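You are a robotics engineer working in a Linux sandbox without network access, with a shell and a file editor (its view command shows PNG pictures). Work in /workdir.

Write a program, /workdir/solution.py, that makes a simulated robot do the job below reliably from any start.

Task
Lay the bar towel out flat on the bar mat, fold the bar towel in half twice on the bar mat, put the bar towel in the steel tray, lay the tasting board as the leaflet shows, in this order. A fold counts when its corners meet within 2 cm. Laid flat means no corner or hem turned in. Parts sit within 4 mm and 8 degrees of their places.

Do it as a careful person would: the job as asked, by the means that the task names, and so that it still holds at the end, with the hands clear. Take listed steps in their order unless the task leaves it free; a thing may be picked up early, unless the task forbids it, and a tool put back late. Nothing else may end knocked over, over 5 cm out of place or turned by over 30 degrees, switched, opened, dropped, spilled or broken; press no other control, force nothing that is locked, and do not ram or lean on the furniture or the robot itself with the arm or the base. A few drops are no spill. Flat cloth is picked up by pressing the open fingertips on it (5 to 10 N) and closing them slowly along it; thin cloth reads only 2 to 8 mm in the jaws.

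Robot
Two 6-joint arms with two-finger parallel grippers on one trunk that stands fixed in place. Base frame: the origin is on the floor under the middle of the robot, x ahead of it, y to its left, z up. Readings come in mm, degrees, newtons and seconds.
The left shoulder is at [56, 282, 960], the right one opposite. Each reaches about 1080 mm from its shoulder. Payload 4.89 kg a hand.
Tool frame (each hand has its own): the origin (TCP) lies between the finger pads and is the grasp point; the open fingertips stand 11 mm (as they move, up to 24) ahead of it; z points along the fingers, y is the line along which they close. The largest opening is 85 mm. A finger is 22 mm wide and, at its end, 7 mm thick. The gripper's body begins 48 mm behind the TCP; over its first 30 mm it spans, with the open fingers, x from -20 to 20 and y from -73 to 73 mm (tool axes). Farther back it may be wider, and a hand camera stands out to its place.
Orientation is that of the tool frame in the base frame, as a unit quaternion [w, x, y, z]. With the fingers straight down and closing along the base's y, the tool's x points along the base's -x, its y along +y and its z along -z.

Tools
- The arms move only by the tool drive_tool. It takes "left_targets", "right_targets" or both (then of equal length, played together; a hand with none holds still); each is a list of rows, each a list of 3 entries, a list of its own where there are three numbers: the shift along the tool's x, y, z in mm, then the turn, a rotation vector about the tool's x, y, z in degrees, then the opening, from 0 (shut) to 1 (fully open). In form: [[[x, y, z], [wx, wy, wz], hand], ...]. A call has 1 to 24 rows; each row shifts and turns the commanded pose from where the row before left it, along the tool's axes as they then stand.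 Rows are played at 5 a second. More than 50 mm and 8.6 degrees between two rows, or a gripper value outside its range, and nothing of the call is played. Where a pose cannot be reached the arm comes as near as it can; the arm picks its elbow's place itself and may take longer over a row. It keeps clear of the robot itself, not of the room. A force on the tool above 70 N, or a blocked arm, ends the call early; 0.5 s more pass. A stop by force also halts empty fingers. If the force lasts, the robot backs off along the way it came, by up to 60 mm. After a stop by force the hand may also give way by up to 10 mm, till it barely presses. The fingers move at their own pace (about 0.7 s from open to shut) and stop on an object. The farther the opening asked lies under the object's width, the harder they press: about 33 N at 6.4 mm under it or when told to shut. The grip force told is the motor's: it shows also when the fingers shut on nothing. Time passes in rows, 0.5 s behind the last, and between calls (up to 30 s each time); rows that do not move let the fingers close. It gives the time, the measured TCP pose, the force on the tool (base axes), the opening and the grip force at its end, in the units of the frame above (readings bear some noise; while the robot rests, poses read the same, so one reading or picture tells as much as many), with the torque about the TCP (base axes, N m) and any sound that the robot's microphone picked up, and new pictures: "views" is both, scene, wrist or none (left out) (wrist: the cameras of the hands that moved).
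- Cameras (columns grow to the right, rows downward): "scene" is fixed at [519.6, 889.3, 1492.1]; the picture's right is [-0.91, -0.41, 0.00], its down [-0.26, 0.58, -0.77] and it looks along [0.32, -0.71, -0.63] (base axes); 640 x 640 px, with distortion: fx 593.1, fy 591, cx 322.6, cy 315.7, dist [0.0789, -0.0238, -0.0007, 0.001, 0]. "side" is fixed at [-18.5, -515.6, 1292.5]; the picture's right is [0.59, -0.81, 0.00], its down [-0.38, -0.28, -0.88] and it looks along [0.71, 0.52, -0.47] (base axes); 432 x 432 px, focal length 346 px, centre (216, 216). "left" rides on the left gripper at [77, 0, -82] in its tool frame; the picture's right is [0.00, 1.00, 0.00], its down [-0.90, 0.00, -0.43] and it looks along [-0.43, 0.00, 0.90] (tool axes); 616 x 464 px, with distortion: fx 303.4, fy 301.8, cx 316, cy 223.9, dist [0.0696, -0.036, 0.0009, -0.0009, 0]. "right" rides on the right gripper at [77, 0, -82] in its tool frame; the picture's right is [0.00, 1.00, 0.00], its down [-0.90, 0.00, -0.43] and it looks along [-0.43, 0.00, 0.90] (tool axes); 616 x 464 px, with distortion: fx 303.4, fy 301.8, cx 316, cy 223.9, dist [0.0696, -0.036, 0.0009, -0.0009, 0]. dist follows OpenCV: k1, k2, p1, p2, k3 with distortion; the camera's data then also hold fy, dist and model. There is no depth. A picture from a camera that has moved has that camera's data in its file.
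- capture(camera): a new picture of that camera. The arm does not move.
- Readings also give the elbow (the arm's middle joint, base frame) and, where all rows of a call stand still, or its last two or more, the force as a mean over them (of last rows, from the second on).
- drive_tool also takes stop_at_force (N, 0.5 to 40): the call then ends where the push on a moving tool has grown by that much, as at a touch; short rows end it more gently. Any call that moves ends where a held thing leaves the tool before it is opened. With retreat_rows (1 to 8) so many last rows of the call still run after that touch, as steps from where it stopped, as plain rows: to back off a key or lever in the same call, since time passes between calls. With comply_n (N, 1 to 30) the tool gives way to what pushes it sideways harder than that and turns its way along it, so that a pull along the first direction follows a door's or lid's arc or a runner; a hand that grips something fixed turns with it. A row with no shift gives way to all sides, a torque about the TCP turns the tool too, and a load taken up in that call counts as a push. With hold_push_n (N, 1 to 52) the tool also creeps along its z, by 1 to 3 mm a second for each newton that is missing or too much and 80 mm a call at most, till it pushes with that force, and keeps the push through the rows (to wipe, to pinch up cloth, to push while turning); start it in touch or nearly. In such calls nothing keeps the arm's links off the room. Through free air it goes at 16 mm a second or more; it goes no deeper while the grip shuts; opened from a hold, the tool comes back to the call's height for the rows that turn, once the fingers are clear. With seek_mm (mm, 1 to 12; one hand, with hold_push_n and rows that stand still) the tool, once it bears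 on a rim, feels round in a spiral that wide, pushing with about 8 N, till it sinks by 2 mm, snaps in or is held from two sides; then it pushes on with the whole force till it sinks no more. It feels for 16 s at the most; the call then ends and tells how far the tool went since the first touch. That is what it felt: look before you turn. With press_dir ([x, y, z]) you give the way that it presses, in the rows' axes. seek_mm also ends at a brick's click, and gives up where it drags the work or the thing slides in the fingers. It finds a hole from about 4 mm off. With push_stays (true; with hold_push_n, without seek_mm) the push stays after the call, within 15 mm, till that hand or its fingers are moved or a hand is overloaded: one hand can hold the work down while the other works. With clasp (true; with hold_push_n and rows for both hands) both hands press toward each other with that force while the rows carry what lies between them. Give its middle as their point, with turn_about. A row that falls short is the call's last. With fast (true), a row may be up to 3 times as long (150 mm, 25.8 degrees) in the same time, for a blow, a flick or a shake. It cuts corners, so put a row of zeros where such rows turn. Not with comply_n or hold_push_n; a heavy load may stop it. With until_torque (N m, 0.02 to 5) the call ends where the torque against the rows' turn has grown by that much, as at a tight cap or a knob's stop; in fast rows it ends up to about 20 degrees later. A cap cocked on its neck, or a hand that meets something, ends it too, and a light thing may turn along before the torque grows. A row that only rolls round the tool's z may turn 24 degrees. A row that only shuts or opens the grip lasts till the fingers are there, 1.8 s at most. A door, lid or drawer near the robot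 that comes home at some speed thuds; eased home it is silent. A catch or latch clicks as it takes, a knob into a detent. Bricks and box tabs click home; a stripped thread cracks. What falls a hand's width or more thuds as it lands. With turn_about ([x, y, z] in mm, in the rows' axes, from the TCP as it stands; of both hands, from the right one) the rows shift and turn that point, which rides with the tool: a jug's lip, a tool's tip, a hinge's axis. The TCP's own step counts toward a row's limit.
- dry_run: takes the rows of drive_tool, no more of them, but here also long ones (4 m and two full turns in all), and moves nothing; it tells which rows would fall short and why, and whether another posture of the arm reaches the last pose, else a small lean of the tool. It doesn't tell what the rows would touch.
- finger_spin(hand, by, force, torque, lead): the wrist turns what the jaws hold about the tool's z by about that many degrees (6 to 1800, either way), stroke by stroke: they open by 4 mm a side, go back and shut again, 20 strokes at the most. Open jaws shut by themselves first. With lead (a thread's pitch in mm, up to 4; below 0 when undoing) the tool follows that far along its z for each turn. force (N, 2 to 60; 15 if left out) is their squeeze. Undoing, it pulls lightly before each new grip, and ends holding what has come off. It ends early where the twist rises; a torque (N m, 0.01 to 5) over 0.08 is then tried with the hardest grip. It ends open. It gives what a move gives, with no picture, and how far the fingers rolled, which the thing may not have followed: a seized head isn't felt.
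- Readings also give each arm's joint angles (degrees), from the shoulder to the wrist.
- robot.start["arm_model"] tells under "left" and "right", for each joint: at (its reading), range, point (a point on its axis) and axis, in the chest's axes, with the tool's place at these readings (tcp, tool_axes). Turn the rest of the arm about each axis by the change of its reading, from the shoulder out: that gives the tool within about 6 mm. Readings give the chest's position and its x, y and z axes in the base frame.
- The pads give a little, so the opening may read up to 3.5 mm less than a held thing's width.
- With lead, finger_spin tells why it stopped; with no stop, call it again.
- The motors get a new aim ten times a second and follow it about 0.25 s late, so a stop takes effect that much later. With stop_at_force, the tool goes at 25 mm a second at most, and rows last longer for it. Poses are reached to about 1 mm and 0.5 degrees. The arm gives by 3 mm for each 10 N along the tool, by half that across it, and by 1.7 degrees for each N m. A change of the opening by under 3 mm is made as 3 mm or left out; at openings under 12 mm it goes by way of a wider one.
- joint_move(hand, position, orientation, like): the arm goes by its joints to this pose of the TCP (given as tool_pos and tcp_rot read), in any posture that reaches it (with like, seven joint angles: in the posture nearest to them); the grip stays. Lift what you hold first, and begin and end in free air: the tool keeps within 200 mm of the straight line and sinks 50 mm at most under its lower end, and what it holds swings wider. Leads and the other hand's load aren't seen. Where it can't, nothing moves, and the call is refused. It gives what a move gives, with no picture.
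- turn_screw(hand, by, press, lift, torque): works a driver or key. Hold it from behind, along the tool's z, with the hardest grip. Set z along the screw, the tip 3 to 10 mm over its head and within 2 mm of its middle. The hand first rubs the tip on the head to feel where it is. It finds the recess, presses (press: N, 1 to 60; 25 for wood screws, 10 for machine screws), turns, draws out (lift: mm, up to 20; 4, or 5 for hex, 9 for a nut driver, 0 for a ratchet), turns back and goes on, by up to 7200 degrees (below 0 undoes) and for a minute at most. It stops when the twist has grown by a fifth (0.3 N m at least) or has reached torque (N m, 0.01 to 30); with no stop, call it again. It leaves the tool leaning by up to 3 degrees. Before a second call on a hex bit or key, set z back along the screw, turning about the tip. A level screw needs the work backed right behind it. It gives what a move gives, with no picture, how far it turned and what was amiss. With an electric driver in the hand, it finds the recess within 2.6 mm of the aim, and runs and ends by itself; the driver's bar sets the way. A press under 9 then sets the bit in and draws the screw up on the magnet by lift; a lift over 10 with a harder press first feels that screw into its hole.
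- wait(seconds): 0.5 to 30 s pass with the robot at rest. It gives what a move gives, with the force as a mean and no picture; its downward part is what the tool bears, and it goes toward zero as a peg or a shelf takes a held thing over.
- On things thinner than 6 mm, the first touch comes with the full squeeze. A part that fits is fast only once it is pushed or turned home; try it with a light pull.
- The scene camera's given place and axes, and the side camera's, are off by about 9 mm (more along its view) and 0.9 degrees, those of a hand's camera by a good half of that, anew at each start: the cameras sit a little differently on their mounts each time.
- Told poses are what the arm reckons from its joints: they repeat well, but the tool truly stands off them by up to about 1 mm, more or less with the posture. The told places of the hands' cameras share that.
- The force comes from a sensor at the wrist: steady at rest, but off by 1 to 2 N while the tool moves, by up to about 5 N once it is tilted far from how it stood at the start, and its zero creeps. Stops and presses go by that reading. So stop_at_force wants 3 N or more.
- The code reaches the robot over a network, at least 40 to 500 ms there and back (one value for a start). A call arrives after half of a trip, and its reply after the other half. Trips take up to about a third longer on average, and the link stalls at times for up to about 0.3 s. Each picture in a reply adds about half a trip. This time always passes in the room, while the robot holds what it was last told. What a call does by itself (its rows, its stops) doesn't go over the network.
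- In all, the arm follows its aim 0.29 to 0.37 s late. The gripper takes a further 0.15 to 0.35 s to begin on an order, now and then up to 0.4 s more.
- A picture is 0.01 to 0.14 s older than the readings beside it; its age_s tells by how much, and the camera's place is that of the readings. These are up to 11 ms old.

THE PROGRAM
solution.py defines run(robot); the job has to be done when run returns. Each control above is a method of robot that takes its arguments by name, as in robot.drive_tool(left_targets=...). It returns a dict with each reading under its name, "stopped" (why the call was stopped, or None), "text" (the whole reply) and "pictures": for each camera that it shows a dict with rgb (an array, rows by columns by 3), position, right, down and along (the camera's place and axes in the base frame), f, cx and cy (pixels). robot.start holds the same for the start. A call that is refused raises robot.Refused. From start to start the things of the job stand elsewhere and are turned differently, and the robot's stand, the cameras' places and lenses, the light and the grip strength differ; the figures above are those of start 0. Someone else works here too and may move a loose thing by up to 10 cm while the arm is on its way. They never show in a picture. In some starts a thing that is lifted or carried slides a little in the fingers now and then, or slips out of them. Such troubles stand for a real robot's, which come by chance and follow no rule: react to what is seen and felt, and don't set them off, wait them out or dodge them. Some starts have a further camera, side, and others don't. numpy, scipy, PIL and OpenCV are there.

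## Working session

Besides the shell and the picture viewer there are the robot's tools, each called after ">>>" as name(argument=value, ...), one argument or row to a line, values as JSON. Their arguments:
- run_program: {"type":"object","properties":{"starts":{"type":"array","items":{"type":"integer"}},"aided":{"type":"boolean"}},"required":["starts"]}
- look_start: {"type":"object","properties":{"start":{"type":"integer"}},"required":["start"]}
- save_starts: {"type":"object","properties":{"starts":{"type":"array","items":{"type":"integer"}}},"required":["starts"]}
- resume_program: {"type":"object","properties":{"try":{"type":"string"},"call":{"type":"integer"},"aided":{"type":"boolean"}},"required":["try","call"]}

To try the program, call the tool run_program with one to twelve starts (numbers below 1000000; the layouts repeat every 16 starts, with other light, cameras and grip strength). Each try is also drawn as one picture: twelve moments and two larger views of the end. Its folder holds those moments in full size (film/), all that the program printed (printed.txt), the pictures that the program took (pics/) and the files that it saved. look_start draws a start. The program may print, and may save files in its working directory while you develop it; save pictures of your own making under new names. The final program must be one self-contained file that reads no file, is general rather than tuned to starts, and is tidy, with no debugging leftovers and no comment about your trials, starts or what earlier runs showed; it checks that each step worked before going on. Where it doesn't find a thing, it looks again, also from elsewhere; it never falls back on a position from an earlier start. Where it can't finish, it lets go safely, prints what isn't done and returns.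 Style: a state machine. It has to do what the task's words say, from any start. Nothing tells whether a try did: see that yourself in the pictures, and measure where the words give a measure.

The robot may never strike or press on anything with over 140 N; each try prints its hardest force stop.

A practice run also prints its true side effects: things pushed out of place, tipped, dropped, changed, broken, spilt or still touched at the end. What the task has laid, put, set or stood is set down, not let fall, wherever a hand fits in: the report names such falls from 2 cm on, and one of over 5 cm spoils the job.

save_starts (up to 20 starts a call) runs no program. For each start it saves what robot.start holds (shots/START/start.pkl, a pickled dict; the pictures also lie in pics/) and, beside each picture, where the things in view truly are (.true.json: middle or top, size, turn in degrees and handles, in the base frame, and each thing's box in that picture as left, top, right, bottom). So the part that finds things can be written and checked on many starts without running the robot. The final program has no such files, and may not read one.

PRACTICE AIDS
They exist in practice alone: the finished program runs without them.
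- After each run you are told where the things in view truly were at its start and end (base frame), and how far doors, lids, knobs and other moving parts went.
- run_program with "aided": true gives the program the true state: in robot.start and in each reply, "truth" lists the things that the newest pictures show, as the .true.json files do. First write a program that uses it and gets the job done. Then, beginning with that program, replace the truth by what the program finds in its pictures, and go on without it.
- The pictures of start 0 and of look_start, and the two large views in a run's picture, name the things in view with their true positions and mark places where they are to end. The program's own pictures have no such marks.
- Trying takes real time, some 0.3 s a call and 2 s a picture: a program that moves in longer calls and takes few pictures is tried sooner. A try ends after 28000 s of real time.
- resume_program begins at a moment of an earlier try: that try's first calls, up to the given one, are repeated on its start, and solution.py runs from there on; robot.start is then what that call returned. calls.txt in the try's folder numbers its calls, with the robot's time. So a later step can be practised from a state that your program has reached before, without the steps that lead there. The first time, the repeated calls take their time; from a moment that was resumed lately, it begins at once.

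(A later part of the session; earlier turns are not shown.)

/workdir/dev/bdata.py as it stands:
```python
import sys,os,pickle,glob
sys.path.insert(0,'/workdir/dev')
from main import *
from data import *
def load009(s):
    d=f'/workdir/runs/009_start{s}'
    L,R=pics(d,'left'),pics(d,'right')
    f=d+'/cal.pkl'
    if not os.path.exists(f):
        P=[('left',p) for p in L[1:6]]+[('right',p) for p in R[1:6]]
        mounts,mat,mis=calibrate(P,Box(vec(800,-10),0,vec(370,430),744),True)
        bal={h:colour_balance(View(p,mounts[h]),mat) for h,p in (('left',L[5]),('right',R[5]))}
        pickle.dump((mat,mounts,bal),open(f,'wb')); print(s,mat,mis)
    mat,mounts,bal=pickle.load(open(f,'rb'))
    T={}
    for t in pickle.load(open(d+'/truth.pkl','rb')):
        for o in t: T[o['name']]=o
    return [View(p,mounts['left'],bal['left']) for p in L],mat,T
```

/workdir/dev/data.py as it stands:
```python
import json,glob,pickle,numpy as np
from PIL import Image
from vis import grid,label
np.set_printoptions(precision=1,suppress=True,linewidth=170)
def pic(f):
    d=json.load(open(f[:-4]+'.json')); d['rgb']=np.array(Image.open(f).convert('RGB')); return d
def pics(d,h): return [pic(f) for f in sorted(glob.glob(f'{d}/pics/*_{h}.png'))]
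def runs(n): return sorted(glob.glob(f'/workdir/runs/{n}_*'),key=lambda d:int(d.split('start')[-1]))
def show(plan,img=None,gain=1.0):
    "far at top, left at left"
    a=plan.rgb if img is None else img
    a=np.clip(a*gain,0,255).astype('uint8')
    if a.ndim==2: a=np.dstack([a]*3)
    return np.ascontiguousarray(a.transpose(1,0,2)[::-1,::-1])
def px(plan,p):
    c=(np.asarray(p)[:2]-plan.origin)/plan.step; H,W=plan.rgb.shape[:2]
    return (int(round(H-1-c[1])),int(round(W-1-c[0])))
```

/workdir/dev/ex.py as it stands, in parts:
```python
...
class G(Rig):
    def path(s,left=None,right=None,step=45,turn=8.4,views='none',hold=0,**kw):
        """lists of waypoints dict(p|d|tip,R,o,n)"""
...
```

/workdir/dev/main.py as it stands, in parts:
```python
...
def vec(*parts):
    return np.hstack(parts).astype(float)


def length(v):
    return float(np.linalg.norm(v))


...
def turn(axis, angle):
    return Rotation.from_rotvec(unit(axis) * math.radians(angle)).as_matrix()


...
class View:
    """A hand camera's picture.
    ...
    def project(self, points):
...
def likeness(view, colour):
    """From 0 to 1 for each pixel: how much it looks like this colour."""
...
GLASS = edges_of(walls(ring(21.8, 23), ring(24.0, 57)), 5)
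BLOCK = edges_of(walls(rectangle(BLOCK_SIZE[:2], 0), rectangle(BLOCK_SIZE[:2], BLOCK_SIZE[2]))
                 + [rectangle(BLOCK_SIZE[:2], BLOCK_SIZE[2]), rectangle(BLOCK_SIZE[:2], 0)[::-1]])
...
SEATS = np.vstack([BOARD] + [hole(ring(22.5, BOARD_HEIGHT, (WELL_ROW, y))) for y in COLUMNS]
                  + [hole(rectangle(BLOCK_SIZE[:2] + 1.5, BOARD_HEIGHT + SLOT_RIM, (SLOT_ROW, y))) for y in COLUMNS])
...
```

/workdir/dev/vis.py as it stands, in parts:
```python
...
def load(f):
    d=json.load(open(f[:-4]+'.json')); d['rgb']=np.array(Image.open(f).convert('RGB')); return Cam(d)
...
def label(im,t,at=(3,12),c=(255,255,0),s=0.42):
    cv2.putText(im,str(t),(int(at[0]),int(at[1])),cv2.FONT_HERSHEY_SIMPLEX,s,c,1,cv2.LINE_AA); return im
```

```bash
cd /workdir; cut -c1-170 runs/043_start96/log.txt; for s in 98 99 103 105 107; do echo "## $s"; tail -22 runs/043_start$s/log.txt | cut -c1-170; done
```

```text
32s #10 board [704. 371.   0.] 1.0 o 85.1 0.0
34s #11 leaflet 1.0 ('yellow', 'red', 'black', 'blue') o 85.1 0.0
36s #12 leaflet 1.0 ('yellow', 'red', 'black', 'blue') o 85.1 0.0
40s #14 found taster glass red [781. 564.   0.] 0.8 o 85.1 0.0
40s #14 found taster glass yellow [896. 330.   0.] 0.8 o 85.1 0.0
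40s #14 found taster glass black [905. 252.   0.] 0.8 o 85.1 0.0
40s #14 found taster glass blue [926. 402.   0.] 0.8 o 85.1 0.0
TAKE yellow taster glass ([897.0, 330.0, 776.0], -69.0, 0)
47s #15 close yellow [895. 330.   0.] 0.8 o 85.1 0.0
56s #18 gripped True o 46.1 0.0
   true ([897.0, 330.0, 776.0], -69.0, 0)
   hover ([721.0, 470.0, 820.0], -43.0, 1) tip [720.6, 469.7, 816.2]
60s #19 seat [704.0, 370.4, 0.2] 0.8 [703.8, 370.1, 0.2] 0.8 o 46.1 0.0
60s #19 in hand [-0.2, 1.4, -0.9, -0.8] 0.8 o 46.1 0.0
   rim ([724.0, 470.0, 802.0], -43.0, 1) tip [722.8, 469.2, 797.6]
66s #22 down 2.8 [0. 0. 0.] o 46.1 0.0
   put ([723.0, 470.0, 786.0], -42.0, 0) tip [723.0, 468.8, 857.2]
75s #26 found taster glass red [781. 564.   0.] 0.8 o 85.1 0.0
75s #26 found taster glass black [905. 251.   0.] 0.8 o 85.1 0.0
75s #26 found taster glass blue [926. 402.   0.] 0.8 o 85.1 0.0
TAKE red taster glass ([783.0, 565.0, 776.0], -75.0, 0)
81s #27 close red [781. 566.   0.] 0.7 o 85.1 0.0
89s #30 gripped True o 44.8 0.0
   true ([783.0, 566.0, 776.0], -75.0, 0)
   hover ([722.0, 406.0, 820.0], -5.0, 0) tip [720.9, 404.5, 816.4]
94s #31 seat [703.7, 370.6, 0.2] 0.7 [703.5, 370.0, 0.2] 0.7 o 44.8 0.0
94s #31 in hand [-0.6, 1.5, 0.0, -0.2] 0.8 o 44.8 0.0
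   rim ([723.0, 403.0, 803.0], -5.0, 0) tip [722.6, 401.4, 798.6]
100s #34 down 1.8 [1. 0. 0.] o 44.8 0.0
   put ([724.0, 403.0, 786.0], -4.0, 0) tip [723.0, 401.9, 856.9]
108s #38 found taster glass black [905. 252.   0.] 0.8 o 85.1 0.0
108s #38 found taster glass blue [927. 402.   0.] 0.8 o 85.1 0.0
TAKE black taster glass ([905.0, 250.0, 776.0], -104.0, 0)
114s #39 close black [904. 252.   0.] 0.8 o 85.1 0.0
123s #42 gripped True o 44.8 0.0
   true ([905.0, 251.0, 776.0], -104.0, 0)
   hover ([723.0, 339.0, 821.0], -34.0, 0) tip [722.3, 338.8, 816.0]
128s #43 seat [703.0, 371.1, 0.4] 0.7 [702.9, 371.1, 0.4] 0.7 o 44.8 0.0
128s #43 in hand [-1.2, 1.3, 0.0, 0.0] 0.7 o 44.8 0.0
   rim ([723.0, 338.0, 802.0], -34.0, 0) tip [722.8, 337.5, 797.9]
133s #46 down 1.5 [1. 0. 0.] o 44.8 0.0
   put ([723.0, 338.0, 786.0], -34.0, 0) tip [722.0, 337.3, 855.9]
142s #50 found taster glass blue [926. 402.   0.] 0.8 o 84.8 0.0
TAKE blue taster glass ([928.0, 400.0, 776.0], -86.0, 0)
145s #51 close blue [926. 402.   0.] 0.8 o 84.8 0.0
154s #54 gripped True o 46.1 0.0
   true ([928.0, 401.0, 776.0], -86.0, 0)
   hover ([722.0, 274.0, 821.0], -16.0, 0) tip [720.8, 273.1, 816.5]
158s #55 seat [702.9, 370.4, 0.4] 0.5 [702.7, 370.4, 0.4] 0.7 o 46.1 0.0
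158s #55 in hand [-0.4, 2.0, -2.2, -0.5] 0.8 o 46.1 0.0
   rim ([724.0, 272.0, 801.0], -16.0, 1) tip [723.0, 271.2, 796.6]
164s #58 down 3.6 [-0.  0.  1.] o 46.1 0.0
   put ([724.0, 272.0, 786.0], -15.0, 0) tip [723.4, 271.4, 856.5]
173s #62 found name block red [839. 245. -31.] 0.9 o 84.8 0.0
173s #62 found name block yellow [849. 414.  -2.] 0.9 o 84.8 0.0
173s #62 found name block black [807. 466. -22.] 0.8 o 84.8 0.0
173s #62 found name block blue [806. 365.  -9.] 0.8 o 84.8 0.0
TAKE yellow name block ([850.0, 413.0, 756.0], -92.0, 0)
183s #63 close yellow [849. 414.  -1.] 0.9 o 84.8 0.0
192s #66 gripped True o 45.2 0.0
   true ([850.0, 414.0, 756.0], -91.0, 0)
   hover ([667.0, 469.0, 809.0], -90.0, 0) tip [666.2, 468.8, 804.3]
196s #67 seat [703.5, 371.7, 0.5] 0.6 [703.5, 371.7, 0.5] 0.7 o 45.2 0.0
196s #67 in hand [1.1, 1.5, 0.6, 0.0] 0.8 o 45.2 0.0
   rim ([669.0, 468.0, 791.0], -90.0, 0) tip [667.9, 468.2, 785.8]
201s #70 down -0.9 [1. 0. 1.] o 45.2 0.0
   put ([669.0, 469.0, 778.0], -90.0, 0) tip [667.9, 468.9, 847.6]
209s #74 found name block red [839. 245. -31.] 0.9 o 85.1 0.0
209s #74 found name block black [807. 465. -22.] 0.8 o 85.1 0.0
209s #74 found name block blue [806. 365.  -8.] 0.8 o 85.1 0.0
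TAKE red name block ([839.0, 244.0, 756.0], -122.0, 0)
219s #75 close red [838. 245. -32.] 0.9 o 85.1 0.0
229s #78 gripped True o 44.8 0.0
   true ([839.0, 244.0, 756.0], -122.0, 0)
   hover ([669.0, 405.0, 807.0], -90.0, 0) tip [669.1, 404.9, 802.9]
233s #79 seat [703.5, 371.4, 0.6] 0.6 [703.7, 371.1, 0.6] 0.6 o 44.8 0.0
233s #79 in hand [-0.8, 1.2, 1.4, -0.6] 0.8 o 44.8 0.0
   rim ([668.0, 402.0, 792.0], -89.0, 1) tip [667.8, 402.2, 787.9]
238s #82 down 6.2 [0. 0. 1.] o 44.8 0.0
   !! 83 the left tool went since the first touch: [1.7, 1.1, -7.8] | stopped in row 10 (left hand): it sank and bears again, or is held from two sides; the commanded pos
243s #83 sought -1.7 [-0.  0.  1.] o 44.8 0.0
   put ([669.0, 404.0, 778.0], -90.0, 0) tip [669.6, 404.0, 848.7]
251s #87 found name block black [807. 465. -21.] 0.8 o 85.1 0.0
251s #87 found name block blue [806. 365.  -8.] 0.9 o 85.1 0.0
TAKE black name block ([809.0, 465.0, 756.0], -112.0, 0)
259s #88 close black [808. 466. -21.] 0.9 o 85.1 0.0
268s #91 gripped True o 45.2 0.0
   true ([809.0, 466.0, 756.0], -111.0, 0)
   hover ([669.0, 338.0, 809.0], -90.0, 0) tip [666.7, 338.4, 804.7]
272s #92 seat [703.1, 371.4, 0.6] 0.6 [703.3, 371.1, 0.6] 0.6 o 45.2 0.0
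272s #92 in hand [-2.2, 0.6, 3.4, -1.7] 0.5 o 45.2 0.0
   rim ([667.0, 337.0, 793.0], -90.0, 2) tip [664.9, 336.6, 789.7]
277s #95 down 4.0 [0. 1. 0.] o 45.2 0.0
   put ([683.0, 337.0, 775.0], -90.0, 118) tip [664.7, 337.2, 857.2]
284s #99 found name block blue [806. 365.  -8.] 0.8 o 85.1 0.0
TAKE blue name block ([807.0, 364.0, 756.0], -97.0, 0)
287s #100 close blue [805. 365.  -6.] 0.9 o 85.1 0.0
296s #103 gripped True o 45.2 0.0
   true ([807.0, 364.0, 756.0], -97.0, 0)
   hover ([670.0, 271.0, 808.0], -90.0, 0) tip [668.6, 271.4, 804.1]
300s #104 seat [702.8, 371.6, 0.3] 0.5 [702.8, 371.8, 0.3] 0.7 o 45.2 0.0
300s #104 in hand [-0.6, 1.3, 0.3, -3.8] 0.8 o 45.2 0.0
   rim ([668.0, 271.0, 790.0], -90.0, 3) tip [666.3, 270.6, 786.1]
304s #107 down 6.9 [1. 1. 1.] o 45.2 0.0
   !! 108 the left tool went since the first touch: [1.6, 1.1, -7.1] | stopped in row 10 (left hand): it sank and bears again, or is held from two sides; the commanded po
310s #108 sought -0.2 [0. 0. 1.] o 45.2 0.0
   put ([669.0, 272.0, 778.0], -90.0, 0) tip [668.3, 271.9, 849.2]
END 315.2 571.2886333465576
## 98
   put ([724.0, 403.0, 786.0], -5.0, 0) tip [723.8, 403.7, 856.0]
173s #51 found taster glass blue [893. 472.   0.] 0.8 o 85.2 0.0
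173s #51 found taster glass black [822. 484.   0.] 0.3 o 85.2 0.0
183s #53 found taster glass black [883. 467.   0.] 0.4 o 85.2 0.0
190s #55 found taster glass black [910. 457.   0.] 0.4 o 85.2 0.0
198s #57 found taster glass black [873. 466.   0.] 0.4 o 85.2 0.0
TAKE blue taster glass ([891.0, 470.0, 776.0], -103.0, 0)
205s #58 close blue [892. 472.   0.] 0.8 o 85.2 0.0
214s #61 gripped True o 44.8 0.0
   true ([891.0, 471.0, 776.0], -103.0, 0)
   hover ([724.0, 269.0, 820.0], -33.0, 1) tip [724.9, 271.7, 815.8]
219s #62 seat [705.4, 370.8, 0.0] 0.5 [705.4, 370.8, 0.0] 0.7 o 44.8 0.0
219s #62 in hand [2.7, 0.3, -3.3, 0.0] 0.9 o 44.8 0.0
   rim ([725.0, 273.0, 799.0], -33.0, 1) tip [725.5, 275.3, 794.8]
225s #65 down 9.9 [-0. -0.  1.] o 44.8 0.0
   put ([724.0, 269.0, 788.0], -33.0, 7) tip [724.7, 275.2, 861.7]
235s #69 found taster glass black [822. 484.   0.] 0.3 o 85.2 0.0
244s #71 found taster glass black [892. 229.   0.] 0.4 o 85.2 0.0
251s #73 found taster glass black [829. 483.   0.] 0.3 o 85.2 0.0
259s #75 found taster glass black [655. 401.   0.] 0.3 o 85.2 0.0
TROUBLE a taster glass was not found
END 259.3 465.94490575790405
## 99
133s #42 gripped True o 46.0 0.0
   true ([873.0, 250.0, 776.0], -83.0, 0)
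   hover ([722.0, 339.0, 820.0], -13.0, 1) tip [721.7, 338.2, 815.3]
138s #43 seat [703.1, 371.2, 0.0] 0.7 [703.3, 371.2, 0.0] 0.7 o 46.0 0.0
138s #43 in hand [-1.5, 1.8, 0.0, 0.0] 0.6 o 46.0 0.0
   rim ([723.0, 337.0, 803.0], -13.0, 1) tip [722.3, 336.6, 798.8]
145s #46 down 1.4 [-0. -0.  1.] o 46.0 0.0
   put ([723.0, 337.0, 786.0], -13.0, 0) tip [722.0, 336.5, 856.4]
154s #50 found taster glass blue [907. 438.   0.] 0.8 o 85.1 0.0
TAKE blue taster glass ([908.0, 436.0, 776.0], -66.0, 0)
158s #51 close blue [907. 438.   0.] 0.8 o 85.1 0.0
167s #54 gripped True o 46.0 0.0
   true ([908.0, 438.0, 776.0], -66.0, 1)
   !! 55 stopped in row 9 (left hand): the held thing left the tool; the commanded pose is now the measured one
   hover ([935.0, 466.0, 762.0], -44.0, 88) tip [843.9, 381.5, 865.7]
170s #55 SLIP o 35.6 0.0
177s #58 found taster glass blue [802. 321.   0.] 0.3 o 85.1 0.0
184s #60 found taster glass blue [954. 483.   0.] 0.3 o 85.1 0.0
189s #62 found taster glass blue [800. 323.   0.] 0.4 o 85.1 0.0
195s #64 found taster glass blue [806. 318.   0.] 0.2 o 85.1 0.0
TROUBLE a taster glass was not found
END 195.4 332.32812905311584
## 103
   true ([919.0, 457.0, 776.0], -124.0, 0)
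212s #61 found taster glass black [792. 486.   0.] 0.3 o 85.1 0.0
212s #61 found taster glass blue [931. 475.   0.] 0.8 o 85.1 0.0
221s #63 found taster glass black [899. 226.   0.] 0.5 o 85.1 0.0
228s #65 found taster glass black [922. 478.   0.] 0.5 o 85.1 0.0
236s #67 found taster glass black [882. 222.   0.] 0.4 o 85.1 0.0
TAKE blue taster glass ([929.0, 474.0, 776.0], -124.0, 0)
243s #68 close blue [930. 475.   0.] 0.8 o 85.1 0.0
252s #71 gripped True o 46.0 0.0
   true ([929.0, 474.0, 776.0], -124.0, 0)
   hover ([721.0, 268.0, 822.0], -53.0, 1) tip [721.6, 270.1, 818.0]
256s #72 seat [702.4, 370.1, 0.5] 0.5 [702.4, 370.1, 0.5] 0.7 o 46.0 0.0
256s #72 in hand [3.0, -0.2, -2.8, 0.0] 0.9 o 46.0 0.0
   rim ([722.0, 272.0, 800.0], -53.0, 0) tip [722.1, 274.2, 796.7]
262s #75 down 4.4 [-0. -0.  0.] o 46.0 0.0
   put ([721.0, 272.0, 786.0], -53.0, 0) tip [721.2, 274.0, 857.4]
271s #79 found taster glass black [887. 235.   0.] 0.3 o 85.1 0.0
279s #81 found taster glass black [900. 226.   0.] 0.5 o 85.1 0.0
285s #83 found taster glass black [786. 493.   0.] 0.3 o 85.1 0.0
293s #85 found taster glass black [882. 222.   0.] 0.4 o 85.1 0.0
TROUBLE a taster glass was not found
END 293.3 570.5687479972839
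## 105
TAKE black name block ([890.0, 406.0, 756.0], -126.0, 0)
376s #117 close black [891. 406. -37.] 0.3 o 85.2 0.0
   true ([890.0, 406.0, 756.0], -126.0, 0)
380s #119 found name block red [803. 252.  15.] 0.9 o 85.2 0.0
380s #119 found name block black [706.  79.  56.] 0.3 o 85.2 0.0
380s #119 found name block yellow [889. 341.  19.] 0.9 o 85.2 0.0
380s #119 found name block blue [818. 314. -35.] 0.9 o 85.2 0.0
391s #121 found name block black [770. 314.   0.] 0.5 o 85.2 0.0
398s #123 found name block black [890. 406. -36.] 0.6 o 85.2 0.0
TAKE black name block ([890.0, 406.0, 756.0], -126.0, 0)
403s #124 close black [891. 406. -36.] 0.3 o 85.2 0.0
   true ([890.0, 406.0, 756.0], -126.0, 0)
407s #126 found name block red [803. 253.  15.] 0.9 o 85.2 0.0
407s #126 found name block black [705.  81.  56.] 0.1 o 85.2 0.0
407s #126 found name block yellow [889. 341.  19.] 0.9 o 85.2 0.0
407s #126 found name block blue [818. 314. -35.] 0.9 o 85.2 0.0
418s #128 found name block black [771. 260.  -0.] 0.5 o 85.2 0.0
427s #130 found name block black [890. 406. -37.] 0.6 o 85.2 0.0
TAKE black name block ([890.0, 406.0, 756.0], -126.0, 0)
433s #131 close black [890. 406. -37.] 0.3 o 85.2 0.0
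   true ([890.0, 406.0, 756.0], -126.0, 0)
END 435.1 822.586259841919
## 107
237s #87 found name block blue [932. 239.   3.] 0.9 o 85.1 0.0
TAKE black name block ([826.0, 446.0, 756.0], -64.0, 0)
248s #88 close black [825. 447.  27.] 0.9 o 85.1 0.0
257s #91 gripped True o 44.9 0.0
   true ([825.0, 448.0, 756.0], -63.0, 0)
   hover ([669.0, 338.0, 807.0], -90.0, 0) tip [669.4, 337.8, 802.6]
261s #92 seat [705.0, 370.9, 0.1] 0.4 [704.6, 371.1, 0.1] 0.3 o 44.9 0.0
261s #92 in hand [-1.1, 1.1, 0.9, -1.7] 0.7 o 44.9 0.0
   rim ([668.0, 337.0, 791.0], -90.0, 1) tip [667.8, 337.0, 786.5]
265s #95 down 6.0 [ 1. -1.  0.] o 44.9 0.0
   !! 96 the left tool went since the first touch: [1.8, 0.7, -7.6] | stopped in row 10 (left hand): it sank and bears again, or is held from two sides; the commanded pos
271s #96 sought -1.5 [-0.  0.  1.] o 44.9 0.0
   put ([669.0, 338.0, 778.0], -90.0, 0) tip [668.8, 338.0, 847.8]
278s #100 found name block blue [932. 239.   3.] 0.9 o 85.1 0.0
TAKE blue name block ([930.0, 240.0, 756.0], -91.0, 0)
281s #101 close blue [931. 241.  -1.] 1.0 o 85.1 0.0
289s #104 gripped True o 45.2 0.0
   true ([930.0, 242.0, 756.0], -91.0, 0)
   hover ([668.0, 273.0, 807.0], -91.0, 0) tip [669.0, 272.8, 802.7]
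294s #105 seat [705.4, 370.6, -0.3] 0.3 [705.4, 370.7, -0.3] 0.4 o 45.2 0.0
TROUBLE board moved
END 293.7 548.4760365486145
```

```bash
cd /workdir; grep -A40 -m1 'TAKE.*block' runs/043_start100/log.txt | grep -v found | cut -c1-170; echo; grep -B6 -A14 '919.0, 457' runs/043_start103/log.txt | head -50 | cut -c1-150;  grep -h 'in hand' runs/043_*/log.txt | cut -d' ' -f5-9 | tr '\n' ';'; grep -h '!!' runs/043_*/log.txt | cut -c1-220 | sed 's/[-0-9.]\+/#/g' | sort | uniq -c
```

```text
TAKE yellow name block ([828.0, 399.0, 756.0], -109.0, 0)
195s #64 close yellow [827. 399. -20.] 1.0 o 85.1 0.0
204s #67 gripped True o 45.3 0.0
   true ([828.0, 399.0, 756.0], -110.0, 0)
   hover ([671.0, 469.0, 808.0], -90.0, 0) tip [670.6, 469.1, 804.5]
209s #68 seat [703.8, 370.9, -0.3] 0.6 [703.9, 370.5, -0.3] 0.7 o 45.3 0.0
209s #68 in hand [-1.9, 0.8, 3.0, 0.0] 0.8 o 45.3 0.0
   rim ([668.0, 469.0, 793.0], -90.0, 1) tip [667.6, 469.1, 789.2]
214s #71 down 4.4 [-0. -0.  1.] o 45.3 0.0
   put ([677.0, 469.0, 777.0], -90.0, 79) tip [667.5, 468.9, 857.2]
TAKE red name block ([860.0, 258.0, 756.0], -106.0, 0)
232s #76 close red [860. 259. -16.] 0.9 o 85.1 0.0
242s #79 gripped True o 45.3 0.0
   true ([860.0, 258.0, 756.0], -106.0, 0)
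   hover ([668.0, 403.0, 807.0], -90.0, 0) tip [668.0, 403.2, 803.5]
247s #80 seat [703.7, 371.4, 0.4] 0.5 [704.7, 370.4, 0.4] 0.5 o 45.3 0.0
247s #80 in hand [-1.0, 0.8, 2.7, -0.2] 0.9 o 45.3 0.0
   rim ([667.0, 403.0, 793.0], -89.0, 0) tip [666.8, 402.5, 789.4]
252s #83 down 4.4 [-0.  0.  1.] o 45.3 0.0
   put ([668.0, 402.0, 786.0], -89.0, 0) tip [667.0, 402.3, 856.7]
TAKE black name block ([842.0, 496.0, 756.0], -120.0, 0)
269s #88 close black [841. 496. -30.] 0.8 o 85.1 0.0
278s #91 gripped True o 44.9 0.0
   true ([842.0, 495.0, 756.0], -120.0, 0)
   hover ([669.0, 337.0, 806.0], -90.0, 0) tip [668.1, 337.0, 804.6]
283s #92 seat [704.8, 369.5, -0.4] 0.5 [704.9, 369.9, -0.4] 0.5 o 44.9 0.0
283s #92 in hand [2.2, -1.8, 0.0, -7.5] 0.5 o 44.9 0.0
   rim ([672.0, 340.0, 787.0], -91.0, 7) tip [670.5, 339.9, 786.1]
287s #95 down 12.1 [-0.  0.  1.] o 44.9 0.0
   !! 96 the left tool went since the first touch: [-0.4, -3.3, -7.9] | stopped in row 10 (left hand): it sank and bears again, or is held from two sides; the commanded p
303s #96 sought 3.8 [0. 1. 1.] o 45.3 0.0
   put ([668.0, 336.0, 778.0], -90.0, 0) tip [670.2, 336.3, 852.6]
TAKE blue name block ([795.0, 243.0, 756.0], -109.0, 0)
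315s #101 close blue [796. 242. -20.] 0.9 o 84.9 0.0
324s #104 gripped True o 45.3 0.0

178s #52 found taster glass blue [879. 393.   0.] 0.8 o 85.1 0.0
187s #54 found taster glass black [899. 226.   0.] 0.5 o 85.1 0.0
193s #56 found taster glass black [752. 377.   0.] 0.3 o 85.1 0.0
201s #58 found taster glass black [882. 221.   0.] 0.4 o 85.1 0.0
TAKE blue taster glass ([878.0, 392.0, 776.0], -120.0, 0)
208s #59 close blue [893. 404.   0.] 0.1 o 85.1 0.0
   true ([919.0, 457.0, 776.0], -124.0, 0)
212s #61 found taster glass black [792. 486.   0.] 0.3 o 85.1 0.0
212s #61 found taster glass blue [931. 475.   0.] 0.8 o 85.1 0.0
221s #63 found taster glass black [899. 226.   0.] 0.5 o 85.1 0.0
228s #65 found taster glass black [922. 478.   0.] 0.5 o 85.1 0.0
236s #67 found taster glass black [882. 222.   0.] 0.4 o 85.1 0.0
TAKE blue taster glass ([929.0, 474.0, 776.0], -124.0, 0)
243s #68 close blue [930. 475.   0.] 0.8 o 85.1 0.0
252s #71 gripped True o 46.0 0.0
   true ([929.0, 474.0, 776.0], -124.0, 0)
   hover ([721.0, 268.0, 822.0], -53.0, 1) tip [721.6, 270.1, 818.0]
256s #72 seat [702.4, 370.1, 0.5] 0.5 [702.4, 370.1, 0.5] 0.7 o 46.0 0.0
256s #72 in hand [3.0, -0.2, -2.8, 0.0] 0.9 o 46.0 0.0
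   rim ([722.0, 272.0, 800.0], -53.0, 0) tip [722.1, 274.2, 796.7]
262s #75 down 4.4 [-0. -0.  0.] o 46.0 0.0
[-0.3, 1.7, -10.5, 0.0] 0.9;[0.1, 0.8, -2.0, -0.3] 0.9;[0.8, 0.6, -1.9, 0.0] 0.7;[1.0, 1.0, -2.3, 0.0] 0.9;[-1.9, 0.8, 3.0, 0.0] 0.8;[-1.0, 0.8, 2.7, -0.2] 0.9;[2.2, -1.8, 0.0, -7.5] 0.5;[-0.2, 0.2, 3.3, -0.3] 0.9;[4.3, -0.4, -4.7, -1.1] 0.8;[4.0, -0.5, -5.3, -0.3] 0.8;[1.3, -0.5, 0.0, 0.0] 0.7;[4.3, -0.4, -5.3, -0.6] 0.9;[0.6, -0.9, 0.0, 0.0] 0.8;[-0.2, -0.9, 0.5, -0.9] 0.8;[-2.9, -1.0, 1.7, -2.8] 0.6;[0.4, -0.7, 0.0, -1.9] 0.8;[1.7, 0.8, -4.7, -1.2] 0.8;[2.7, 1.0, -5.9, -0.6] 0.8;[-0.6, 0.5, -0.6, 0.0] 0.7;[1.3, 0.2, -4.2, -0.3] 0.8;[-0.7, 1.5, 1.6, 0.0] 0.9;[-0.7, 1.6, 2.2, -0.3] 0.8;[-2.4, 1.6, 2.5, -1.7] 0.6;[0.1, 1.6, 0.0, -3.8] 0.8;[3.3, -0.2, -4.4, 0.0] 0.8;[2.9, -0.2, -3.3, 0.3] 0.8;[3.0, -0.2, -2.8, 0.0] 0.9;[2.5, 0.6, -5.9, -1.2] 0.8;[1.8, 0.3, -4.1, -1.4] 0.8;[-0.2, 0.2, 0.0, 0.2] 0.6;[1.7, 0.2, -3.6, 0.0] 0.8;[0.3, 1.5, 1.4, 0.0] 0.8;[-0.2, 1.0, 0.5, -0.8] 0.8;[-2.1, 1.2, 2.3, -1.9] 0.6;[0.3, 1.1, 0.0, -2.8] 0.8;[1.5, 0.4, -2.3, 0.0] 0.8;[1.1, 0.7, -3.3, -0.5] 0.8;[-0.2, 0.7, 0.0, 0.0] 0.6;[-0.1, 0.8, 0.0, 0.0] 0.9;[3.6, 0.0, -3.1, 0.0] 0.8;[2.4, -0.1, -3.0, 0.0] 0.8;[1.1, -0.5, 0.0, 0.0] 0.7;[3.2, 0.4, -3.4, 0.0] 0.9;[-0.7, -0.3, 1.7, 0.0] 0.8;[-0.2, 0.2, 1.6, 0.0] 0.8;[-0.9, -0.4, 0.3, -3.0] 0.6;[0.5, -0.0, 0.0, -1.9] 0.9;[1.6, -0.3, -2.8, 0.2] 0.8;[0.8, -0.6, -0.9, 0.2] 0.8;[0.8, 0.5, 0.0, 0.3] 0.7;[1.5, -0.7, -0.8, 0.5] 0.9;[0.7, 1.0, 0.0, -1.6] 0.8;[-0.8, 1.0, 0.0, -2.5] 0.8;[-1.1, 1.1, 0.9, -1.7] 0.7;[-0.2, 1.4, -0.9, -0.8] 0.8;[-0.6, 1.5, 0.0, -0.2] 0.8;[-1.2, 1.3, 0.0, 0.0] 0.7;[-0.4, 2.0, -2.2, -0.5] 0.8;[1.1, 1.5, 0.6, 0.0] 0.8;[-0.8, 1.2, 1.4, -0.6] 0.8;[-2.2, 0.6, 3.4, -1.7] 0.5;[-0.6, 1.3, 0.3, -3.8] 0.8;[3.9, 0.4, -5.3, 0.0] 0.7;[1.6, 0.1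, -0.3, 0.0] 0.8;[0.9, 0.5, 0.0, 0.0] 0.7;[3.4, 0.8, -3.0, -0.3] 0.8;[0.5, 0.2, 0.3, 0.0] 0.9;[-2.2, 0.0, 0.3, -2.8] 0.6;[-0.5, 0.4, 0.6, -2.7] 0.9;[-0.7, 0.3, 0.3, -0.8] 0.9;[2.2, -0.5, -3.1, 0.0] 0.8;[1.7, 0.6, -1.2, 0.0] 0.8;[2.7, 0.3, -3.3, 0.0] 0.9;[1.1, 1.3, -4.4, 0.0] 0.8;[-0.6, 1.2, -1.4, 0.0] 0.8;[-1.5, 1.8, 0.0, 0.0] 0.6;      1    !! # stopped in row # (left hand): the held thing left the tool; the commanded pose is now the measured one
      5    !! # the left tool went since the first touch: [#, #, #]
     24    !! # the left tool went since the first touch: [#, #, #] | stopped in row # (left hand): it sank and bears again, or is held from two sides; the commanded pose is now the measured one
```

```bash
cd /workdir; f() { d=runs/043_start$1; n=$(printf %03d $2); ls $d/pics/*_left.png | awk -F/ -v n=$2 '{split($4,a,"_"); if (a[1]+0>=n) {print; exit}}'; }; cat runs/043_start96/calls.txt | sed -n 1,30p | cut -c1-120; ls runs/043_start96/pics | grep left.png | tr '\n' ' '
```

```text
1 3.8 s drive_tool
2 6.0 s drive_tool
3 9.2 s drive_tool
4 14.0 s drive_tool
5 18.2 s drive_tool
6 20.7 s drive_tool
7 22.7 s drive_tool
8 25.0 s drive_tool
9 27.8 s drive_tool
10 31.6 s drive_tool
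11 33.8 s drive_tool
12 35.7 s drive_tool
13 37.6 s drive_tool
14 39.7 s drive_tool
15 47.2 s drive_tool
16 48.9 s drive_tool
17 52.5 s drive_tool
18 55.5 s drive_tool
19 60.0 s drive_tool
20 62.8 s drive_tool
21 63.1 s capture
22 65.9 s drive_tool
23 69.2 s drive_tool
24 69.5 s capture
25 72.6 s drive_tool
26 74.7 s drive_tool
27 80.7 s drive_tool
28 82.5 s drive_tool
29 86.1 s drive_tool
30 88.8 s drive_tool
000_left.png 001_left.png 002_left.png 004_left.png 005_left.png 012_left.png 014_left.png 015_left.png 017_left.png 018_left.png 019_left.png 021_left.png 027_left.png 030_left.png 034_left.png 035_left.png 037_left.png 038_left.png 044_left.png 047_left.png 051_left.png 052_left.png 054_left.png 055_left.png 061_left.png 064_left.png 067_left.png 068_left.png 070_left.png 071_left.png 076_left.png 079_left.png 082_left.png 083_left.png 085_left.png 086_left.png 091_left.png 094_left.png 097_left.png 098_left.png 100_left.png 101_left.png 106_left.png 109_left.png 114_left.png 115_left.png 116_left.png 117_left.png 122_left.png 125_left.png 128_left.png 129_left.png 130_left.png 131_left.png 136_left.png 138_left.png 143_left.png 144_left.png 
```

```bash
cd /workdir; cat >> dev/bdata.py <<'E'
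import re,ast
def tip_of(p):
    A=np.array([p['right'],p['down'],p['along']]); C=np.array([[0,1,0],[-0.9,0,-0.43],[-0.43,0,0.9]]); C/=np.linalg.norm(C,axis=1)[:,None]
    R=A.T@C; return vec(p['position'])+R@vec(-77,0,82+24),R
def events(run):
    out=[]
    for d in runs(run):
        mat,mo,bal=pickle.load(open(d+'/cal.pkl','rb'))
        P=[(f,json.load(open(f[:-4]+'.json'))) for f in sorted(glob.glob(d+'/pics/*_left.png'))]
        tips=np.array([tip_of(p)[0] for _,p in P])
        for l in open(d+'/log.txt'):
            if l.startswith('TAKE'): name=' '.join(l.split()[1:4])
            m=re.match(r'\s+(hover|rim|put) (\(.*\)) tip (.*)',l)
            if m:
                tip=vec(ast.literal_eval(m[3])); k=np.linalg.norm(tips-tip,axis=1).argmin()
                if length(tips[k]-tip)<3: out.append(dict(start=int(d.split('start')[-1]),name=name,what=m[1],true=ast.literal_eval(m[2]),tip=tip,axes=tip_of(P[k][1])[1],f=P[k][0],k=k,mo=mo['left'],bal=bal['left'],table=mat.z-4,d=d))
    return out
def view_of(e,k=0):
    f=sorted(glob.glob(e['d']+'/pics/*_left.png'))[e['k']+k]
    return View(pic(f),e['mo'],e['bal'])
def overlay(v,items,Z=2,gain=1.3):
    im=cv2.resize(np.clip(v.rgb*gain,0,255).astype('uint8'),None,fx=Z,fy=Z,interpolation=cv2.INTER_CUBIC)
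    for edges,o,A,col in items:
        P=o+edges[:,0]@A.T; s=v.position-P
        sh=((edges[:,2]@A.T*s).sum(1)>0)&((edges[:,3]@A.T*s).sum(1)<=0)
        for p in (v.project(P[sh])+.5)*Z-.5: cv2.circle(im,tuple(p.round().astype(int)),1,col,-1)
    return im
E
cat > /tmp/a.py <<'E'
import sys,time; sys.path.insert(0,'/workdir/dev')
from bdata import *
E=[e for e in events('043') if e['what']=='hover']; print(len(E))
sel=[(100,'yellow t'),(100,'black t'),(100,'yellow n'),(100,'black n'),(107,'blue n'),(96,'red n')]
ims=[]
for s,n in sel:
    e=[e for e in E if e['start']==s and e['name'].startswith(n)][0]; g='glass' in e['name']; v=view_of(e)
    c,yaw,_=e['true']; o=vec(c)-(0,0,36 if g else 16)
    im=overlay(v,[(GLASS if g else BLOCK,o,turn((0,0,1),yaw+90),(0,255,0)),(SEATS,vec(705,370,740),np.eye(3),(255,0,255))],Z=2)
    ims.append(label(np.ascontiguousarray(im[200:928,266:966]),f'{s} {n}',(5,20)))
Image.fromarray(np.vstack([np.hstack(ims[:3]),np.hstack(ims[3:])])).save('/workdir/view/m.png')
E
python3 /tmp/a.py; grep -A8 -m1 TAKE runs/043_start100/log.txt
```

```text
70
TAKE yellow taster glass ([920.0, 331.0, 776.0], -107.0, 0)
52s #16 close yellow [919. 332.   0.] 0.8 o 84.9 0.0
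60s #19 gripped True o 44.9 0.0
   true ([920.0, 331.0, 776.0], -107.0, 0)
   hover ([724.0, 471.0, 829.0], -6.0, 0) tip [724.0, 469.6, 816.9]
66s #20 seat [704.7, 370.7, -0.4] 0.7 [704.4, 370.5, -0.4] 0.8 o 43.9 0.0
66s #20 in hand [-0.3, 1.7, -10.5, 0.0] 0.9 o 43.9 0.0
   rim ([724.0, 470.0, 801.0], -5.0, 0) tip [724.5, 468.7, 789.2]
72s #23 down 3.1 [-1. -0.  1.] o 43.9 0.0
```

View /workdir/view/m.png

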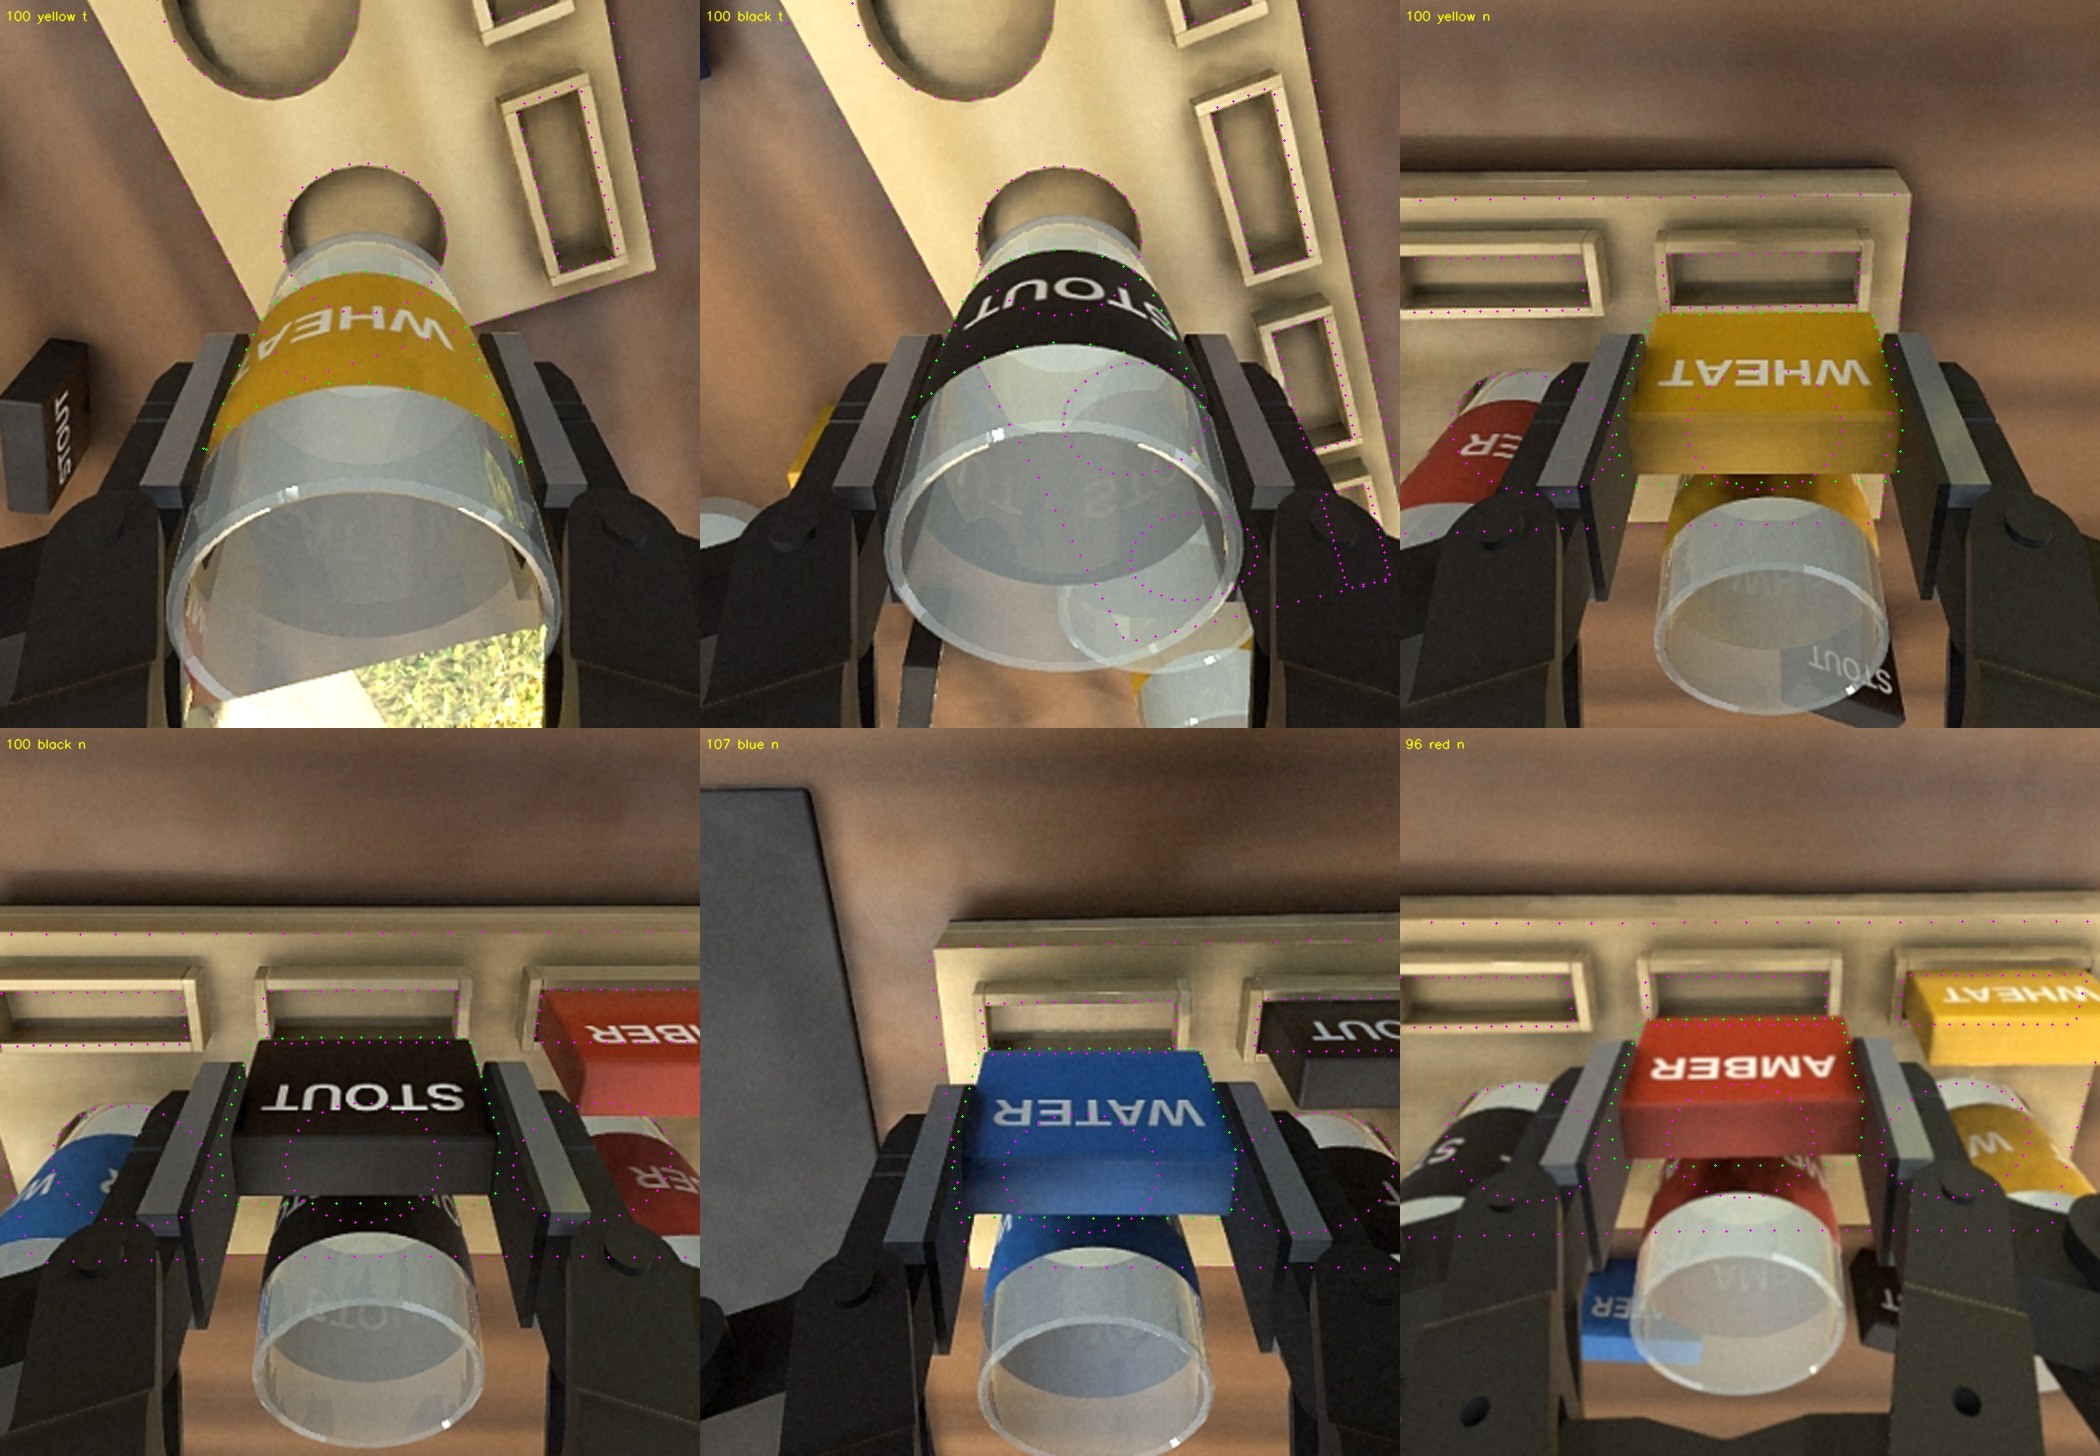

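```bash
cd /workdir; cat >> dev/bdata.py <<'E'
def views_run(run,s):
    d=f'/workdir/runs/{run}_start{s}'; mat,mo,bal=pickle.load(open(d+'/cal.pkl','rb'))
    return [View(pic(f),mo['left'],bal['left']) for f in sorted(glob.glob(d+'/pics/*_left.png'))],mat
E
cat > /tmp/a.py <<'E'
import sys,time; sys.path.insert(0,'/workdir/dev')
from bdata import *
rows=[]
for s,ks in ((98,(9,10)),(103,(9,10)),(105,(-1,-2))):
    V,mat=views_run('043',s); r=[]
    for k in ks:
        v=V[k]; r+=[np.clip(v.rgb*1.2,0,255).astype('uint8')[:380],np.dstack([likeness(v,'black')*255]*3).astype('uint8')[:380]]
    rows.append(np.hstack(r))
V,mat=views_run('043',99); rows.append(np.hstack([np.clip(v.rgb*1.2,0,255).astype('uint8')[:380] for v in (V[-7],V[-5],V[-4],V[-1])]))
Image.fromarray(np.vstack(rows)).resize((2000,1234)).save('/workdir/view/m.png')
E
python3 /tmp/a.py; grep -h -A1 'went since' runs/043_*/log.txt | grep -v 'sank' | grep -A1 '!!' | head -20; grep -h -B1 '!!' runs/043_*/log.txt | grep -B1 '\]$' | head -20
```

```text
   !! 35 the left tool went since the first touch: [0.1, -2.2, -5.1]
112s #35 sought 6.2 [3. 1. 4.] o 44.8 0.0
--
   !! 60 the left tool went since the first touch: [3.5, -2.1, -1.0]
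191s #60 sought 6.1 [2. 2. 7.] o 45.5 0.0
--
   !! 23 the left tool went since the first touch: [-2.9, -0.5, -5.5]
82s #23 sought 6.0 [-2. -2.  6.] o 46.0 0.0
--
   !! 30 the left tool went since the first touch: [-4.1, -1.3, -0.2]
110s #30 sought 5.5 [-2.  0.  6.] o 44.8 0.0
--
   !! 23 the left tool went since the first touch: [0.9, 1.7, -0.2]
86s #23 sought 6.6 [-5.  3.  6.] o 45.6 0.0
95s #34 down 11.5 [0. 0. 1.] o 44.8 0.0
   !! 35 the left tool went since the first touch: [0.1, -2.2, -5.1]
--
173s #59 down 14.4 [ 0.  0. -1.] o 46.1 0.0
   !! 60 the left tool went since the first touch: [3.5, -2.1, -1.0]
--
65s #22 down 11.6 [-1. -1.  0.] o 46.0 0.0
   !! 23 the left tool went since the first touch: [-2.9, -0.5, -5.5]
--
92s #29 down 11.9 [-0.  0. -1.] o 44.8 0.0
   !! 30 the left tool went since the first touch: [-4.1, -1.3, -0.2]
--
68s #22 down 14.1 [ 1. -1. -1.] o 46.1 0.0
   !! 23 the left tool went since the first touch: [0.9, 1.7, -0.2]
```

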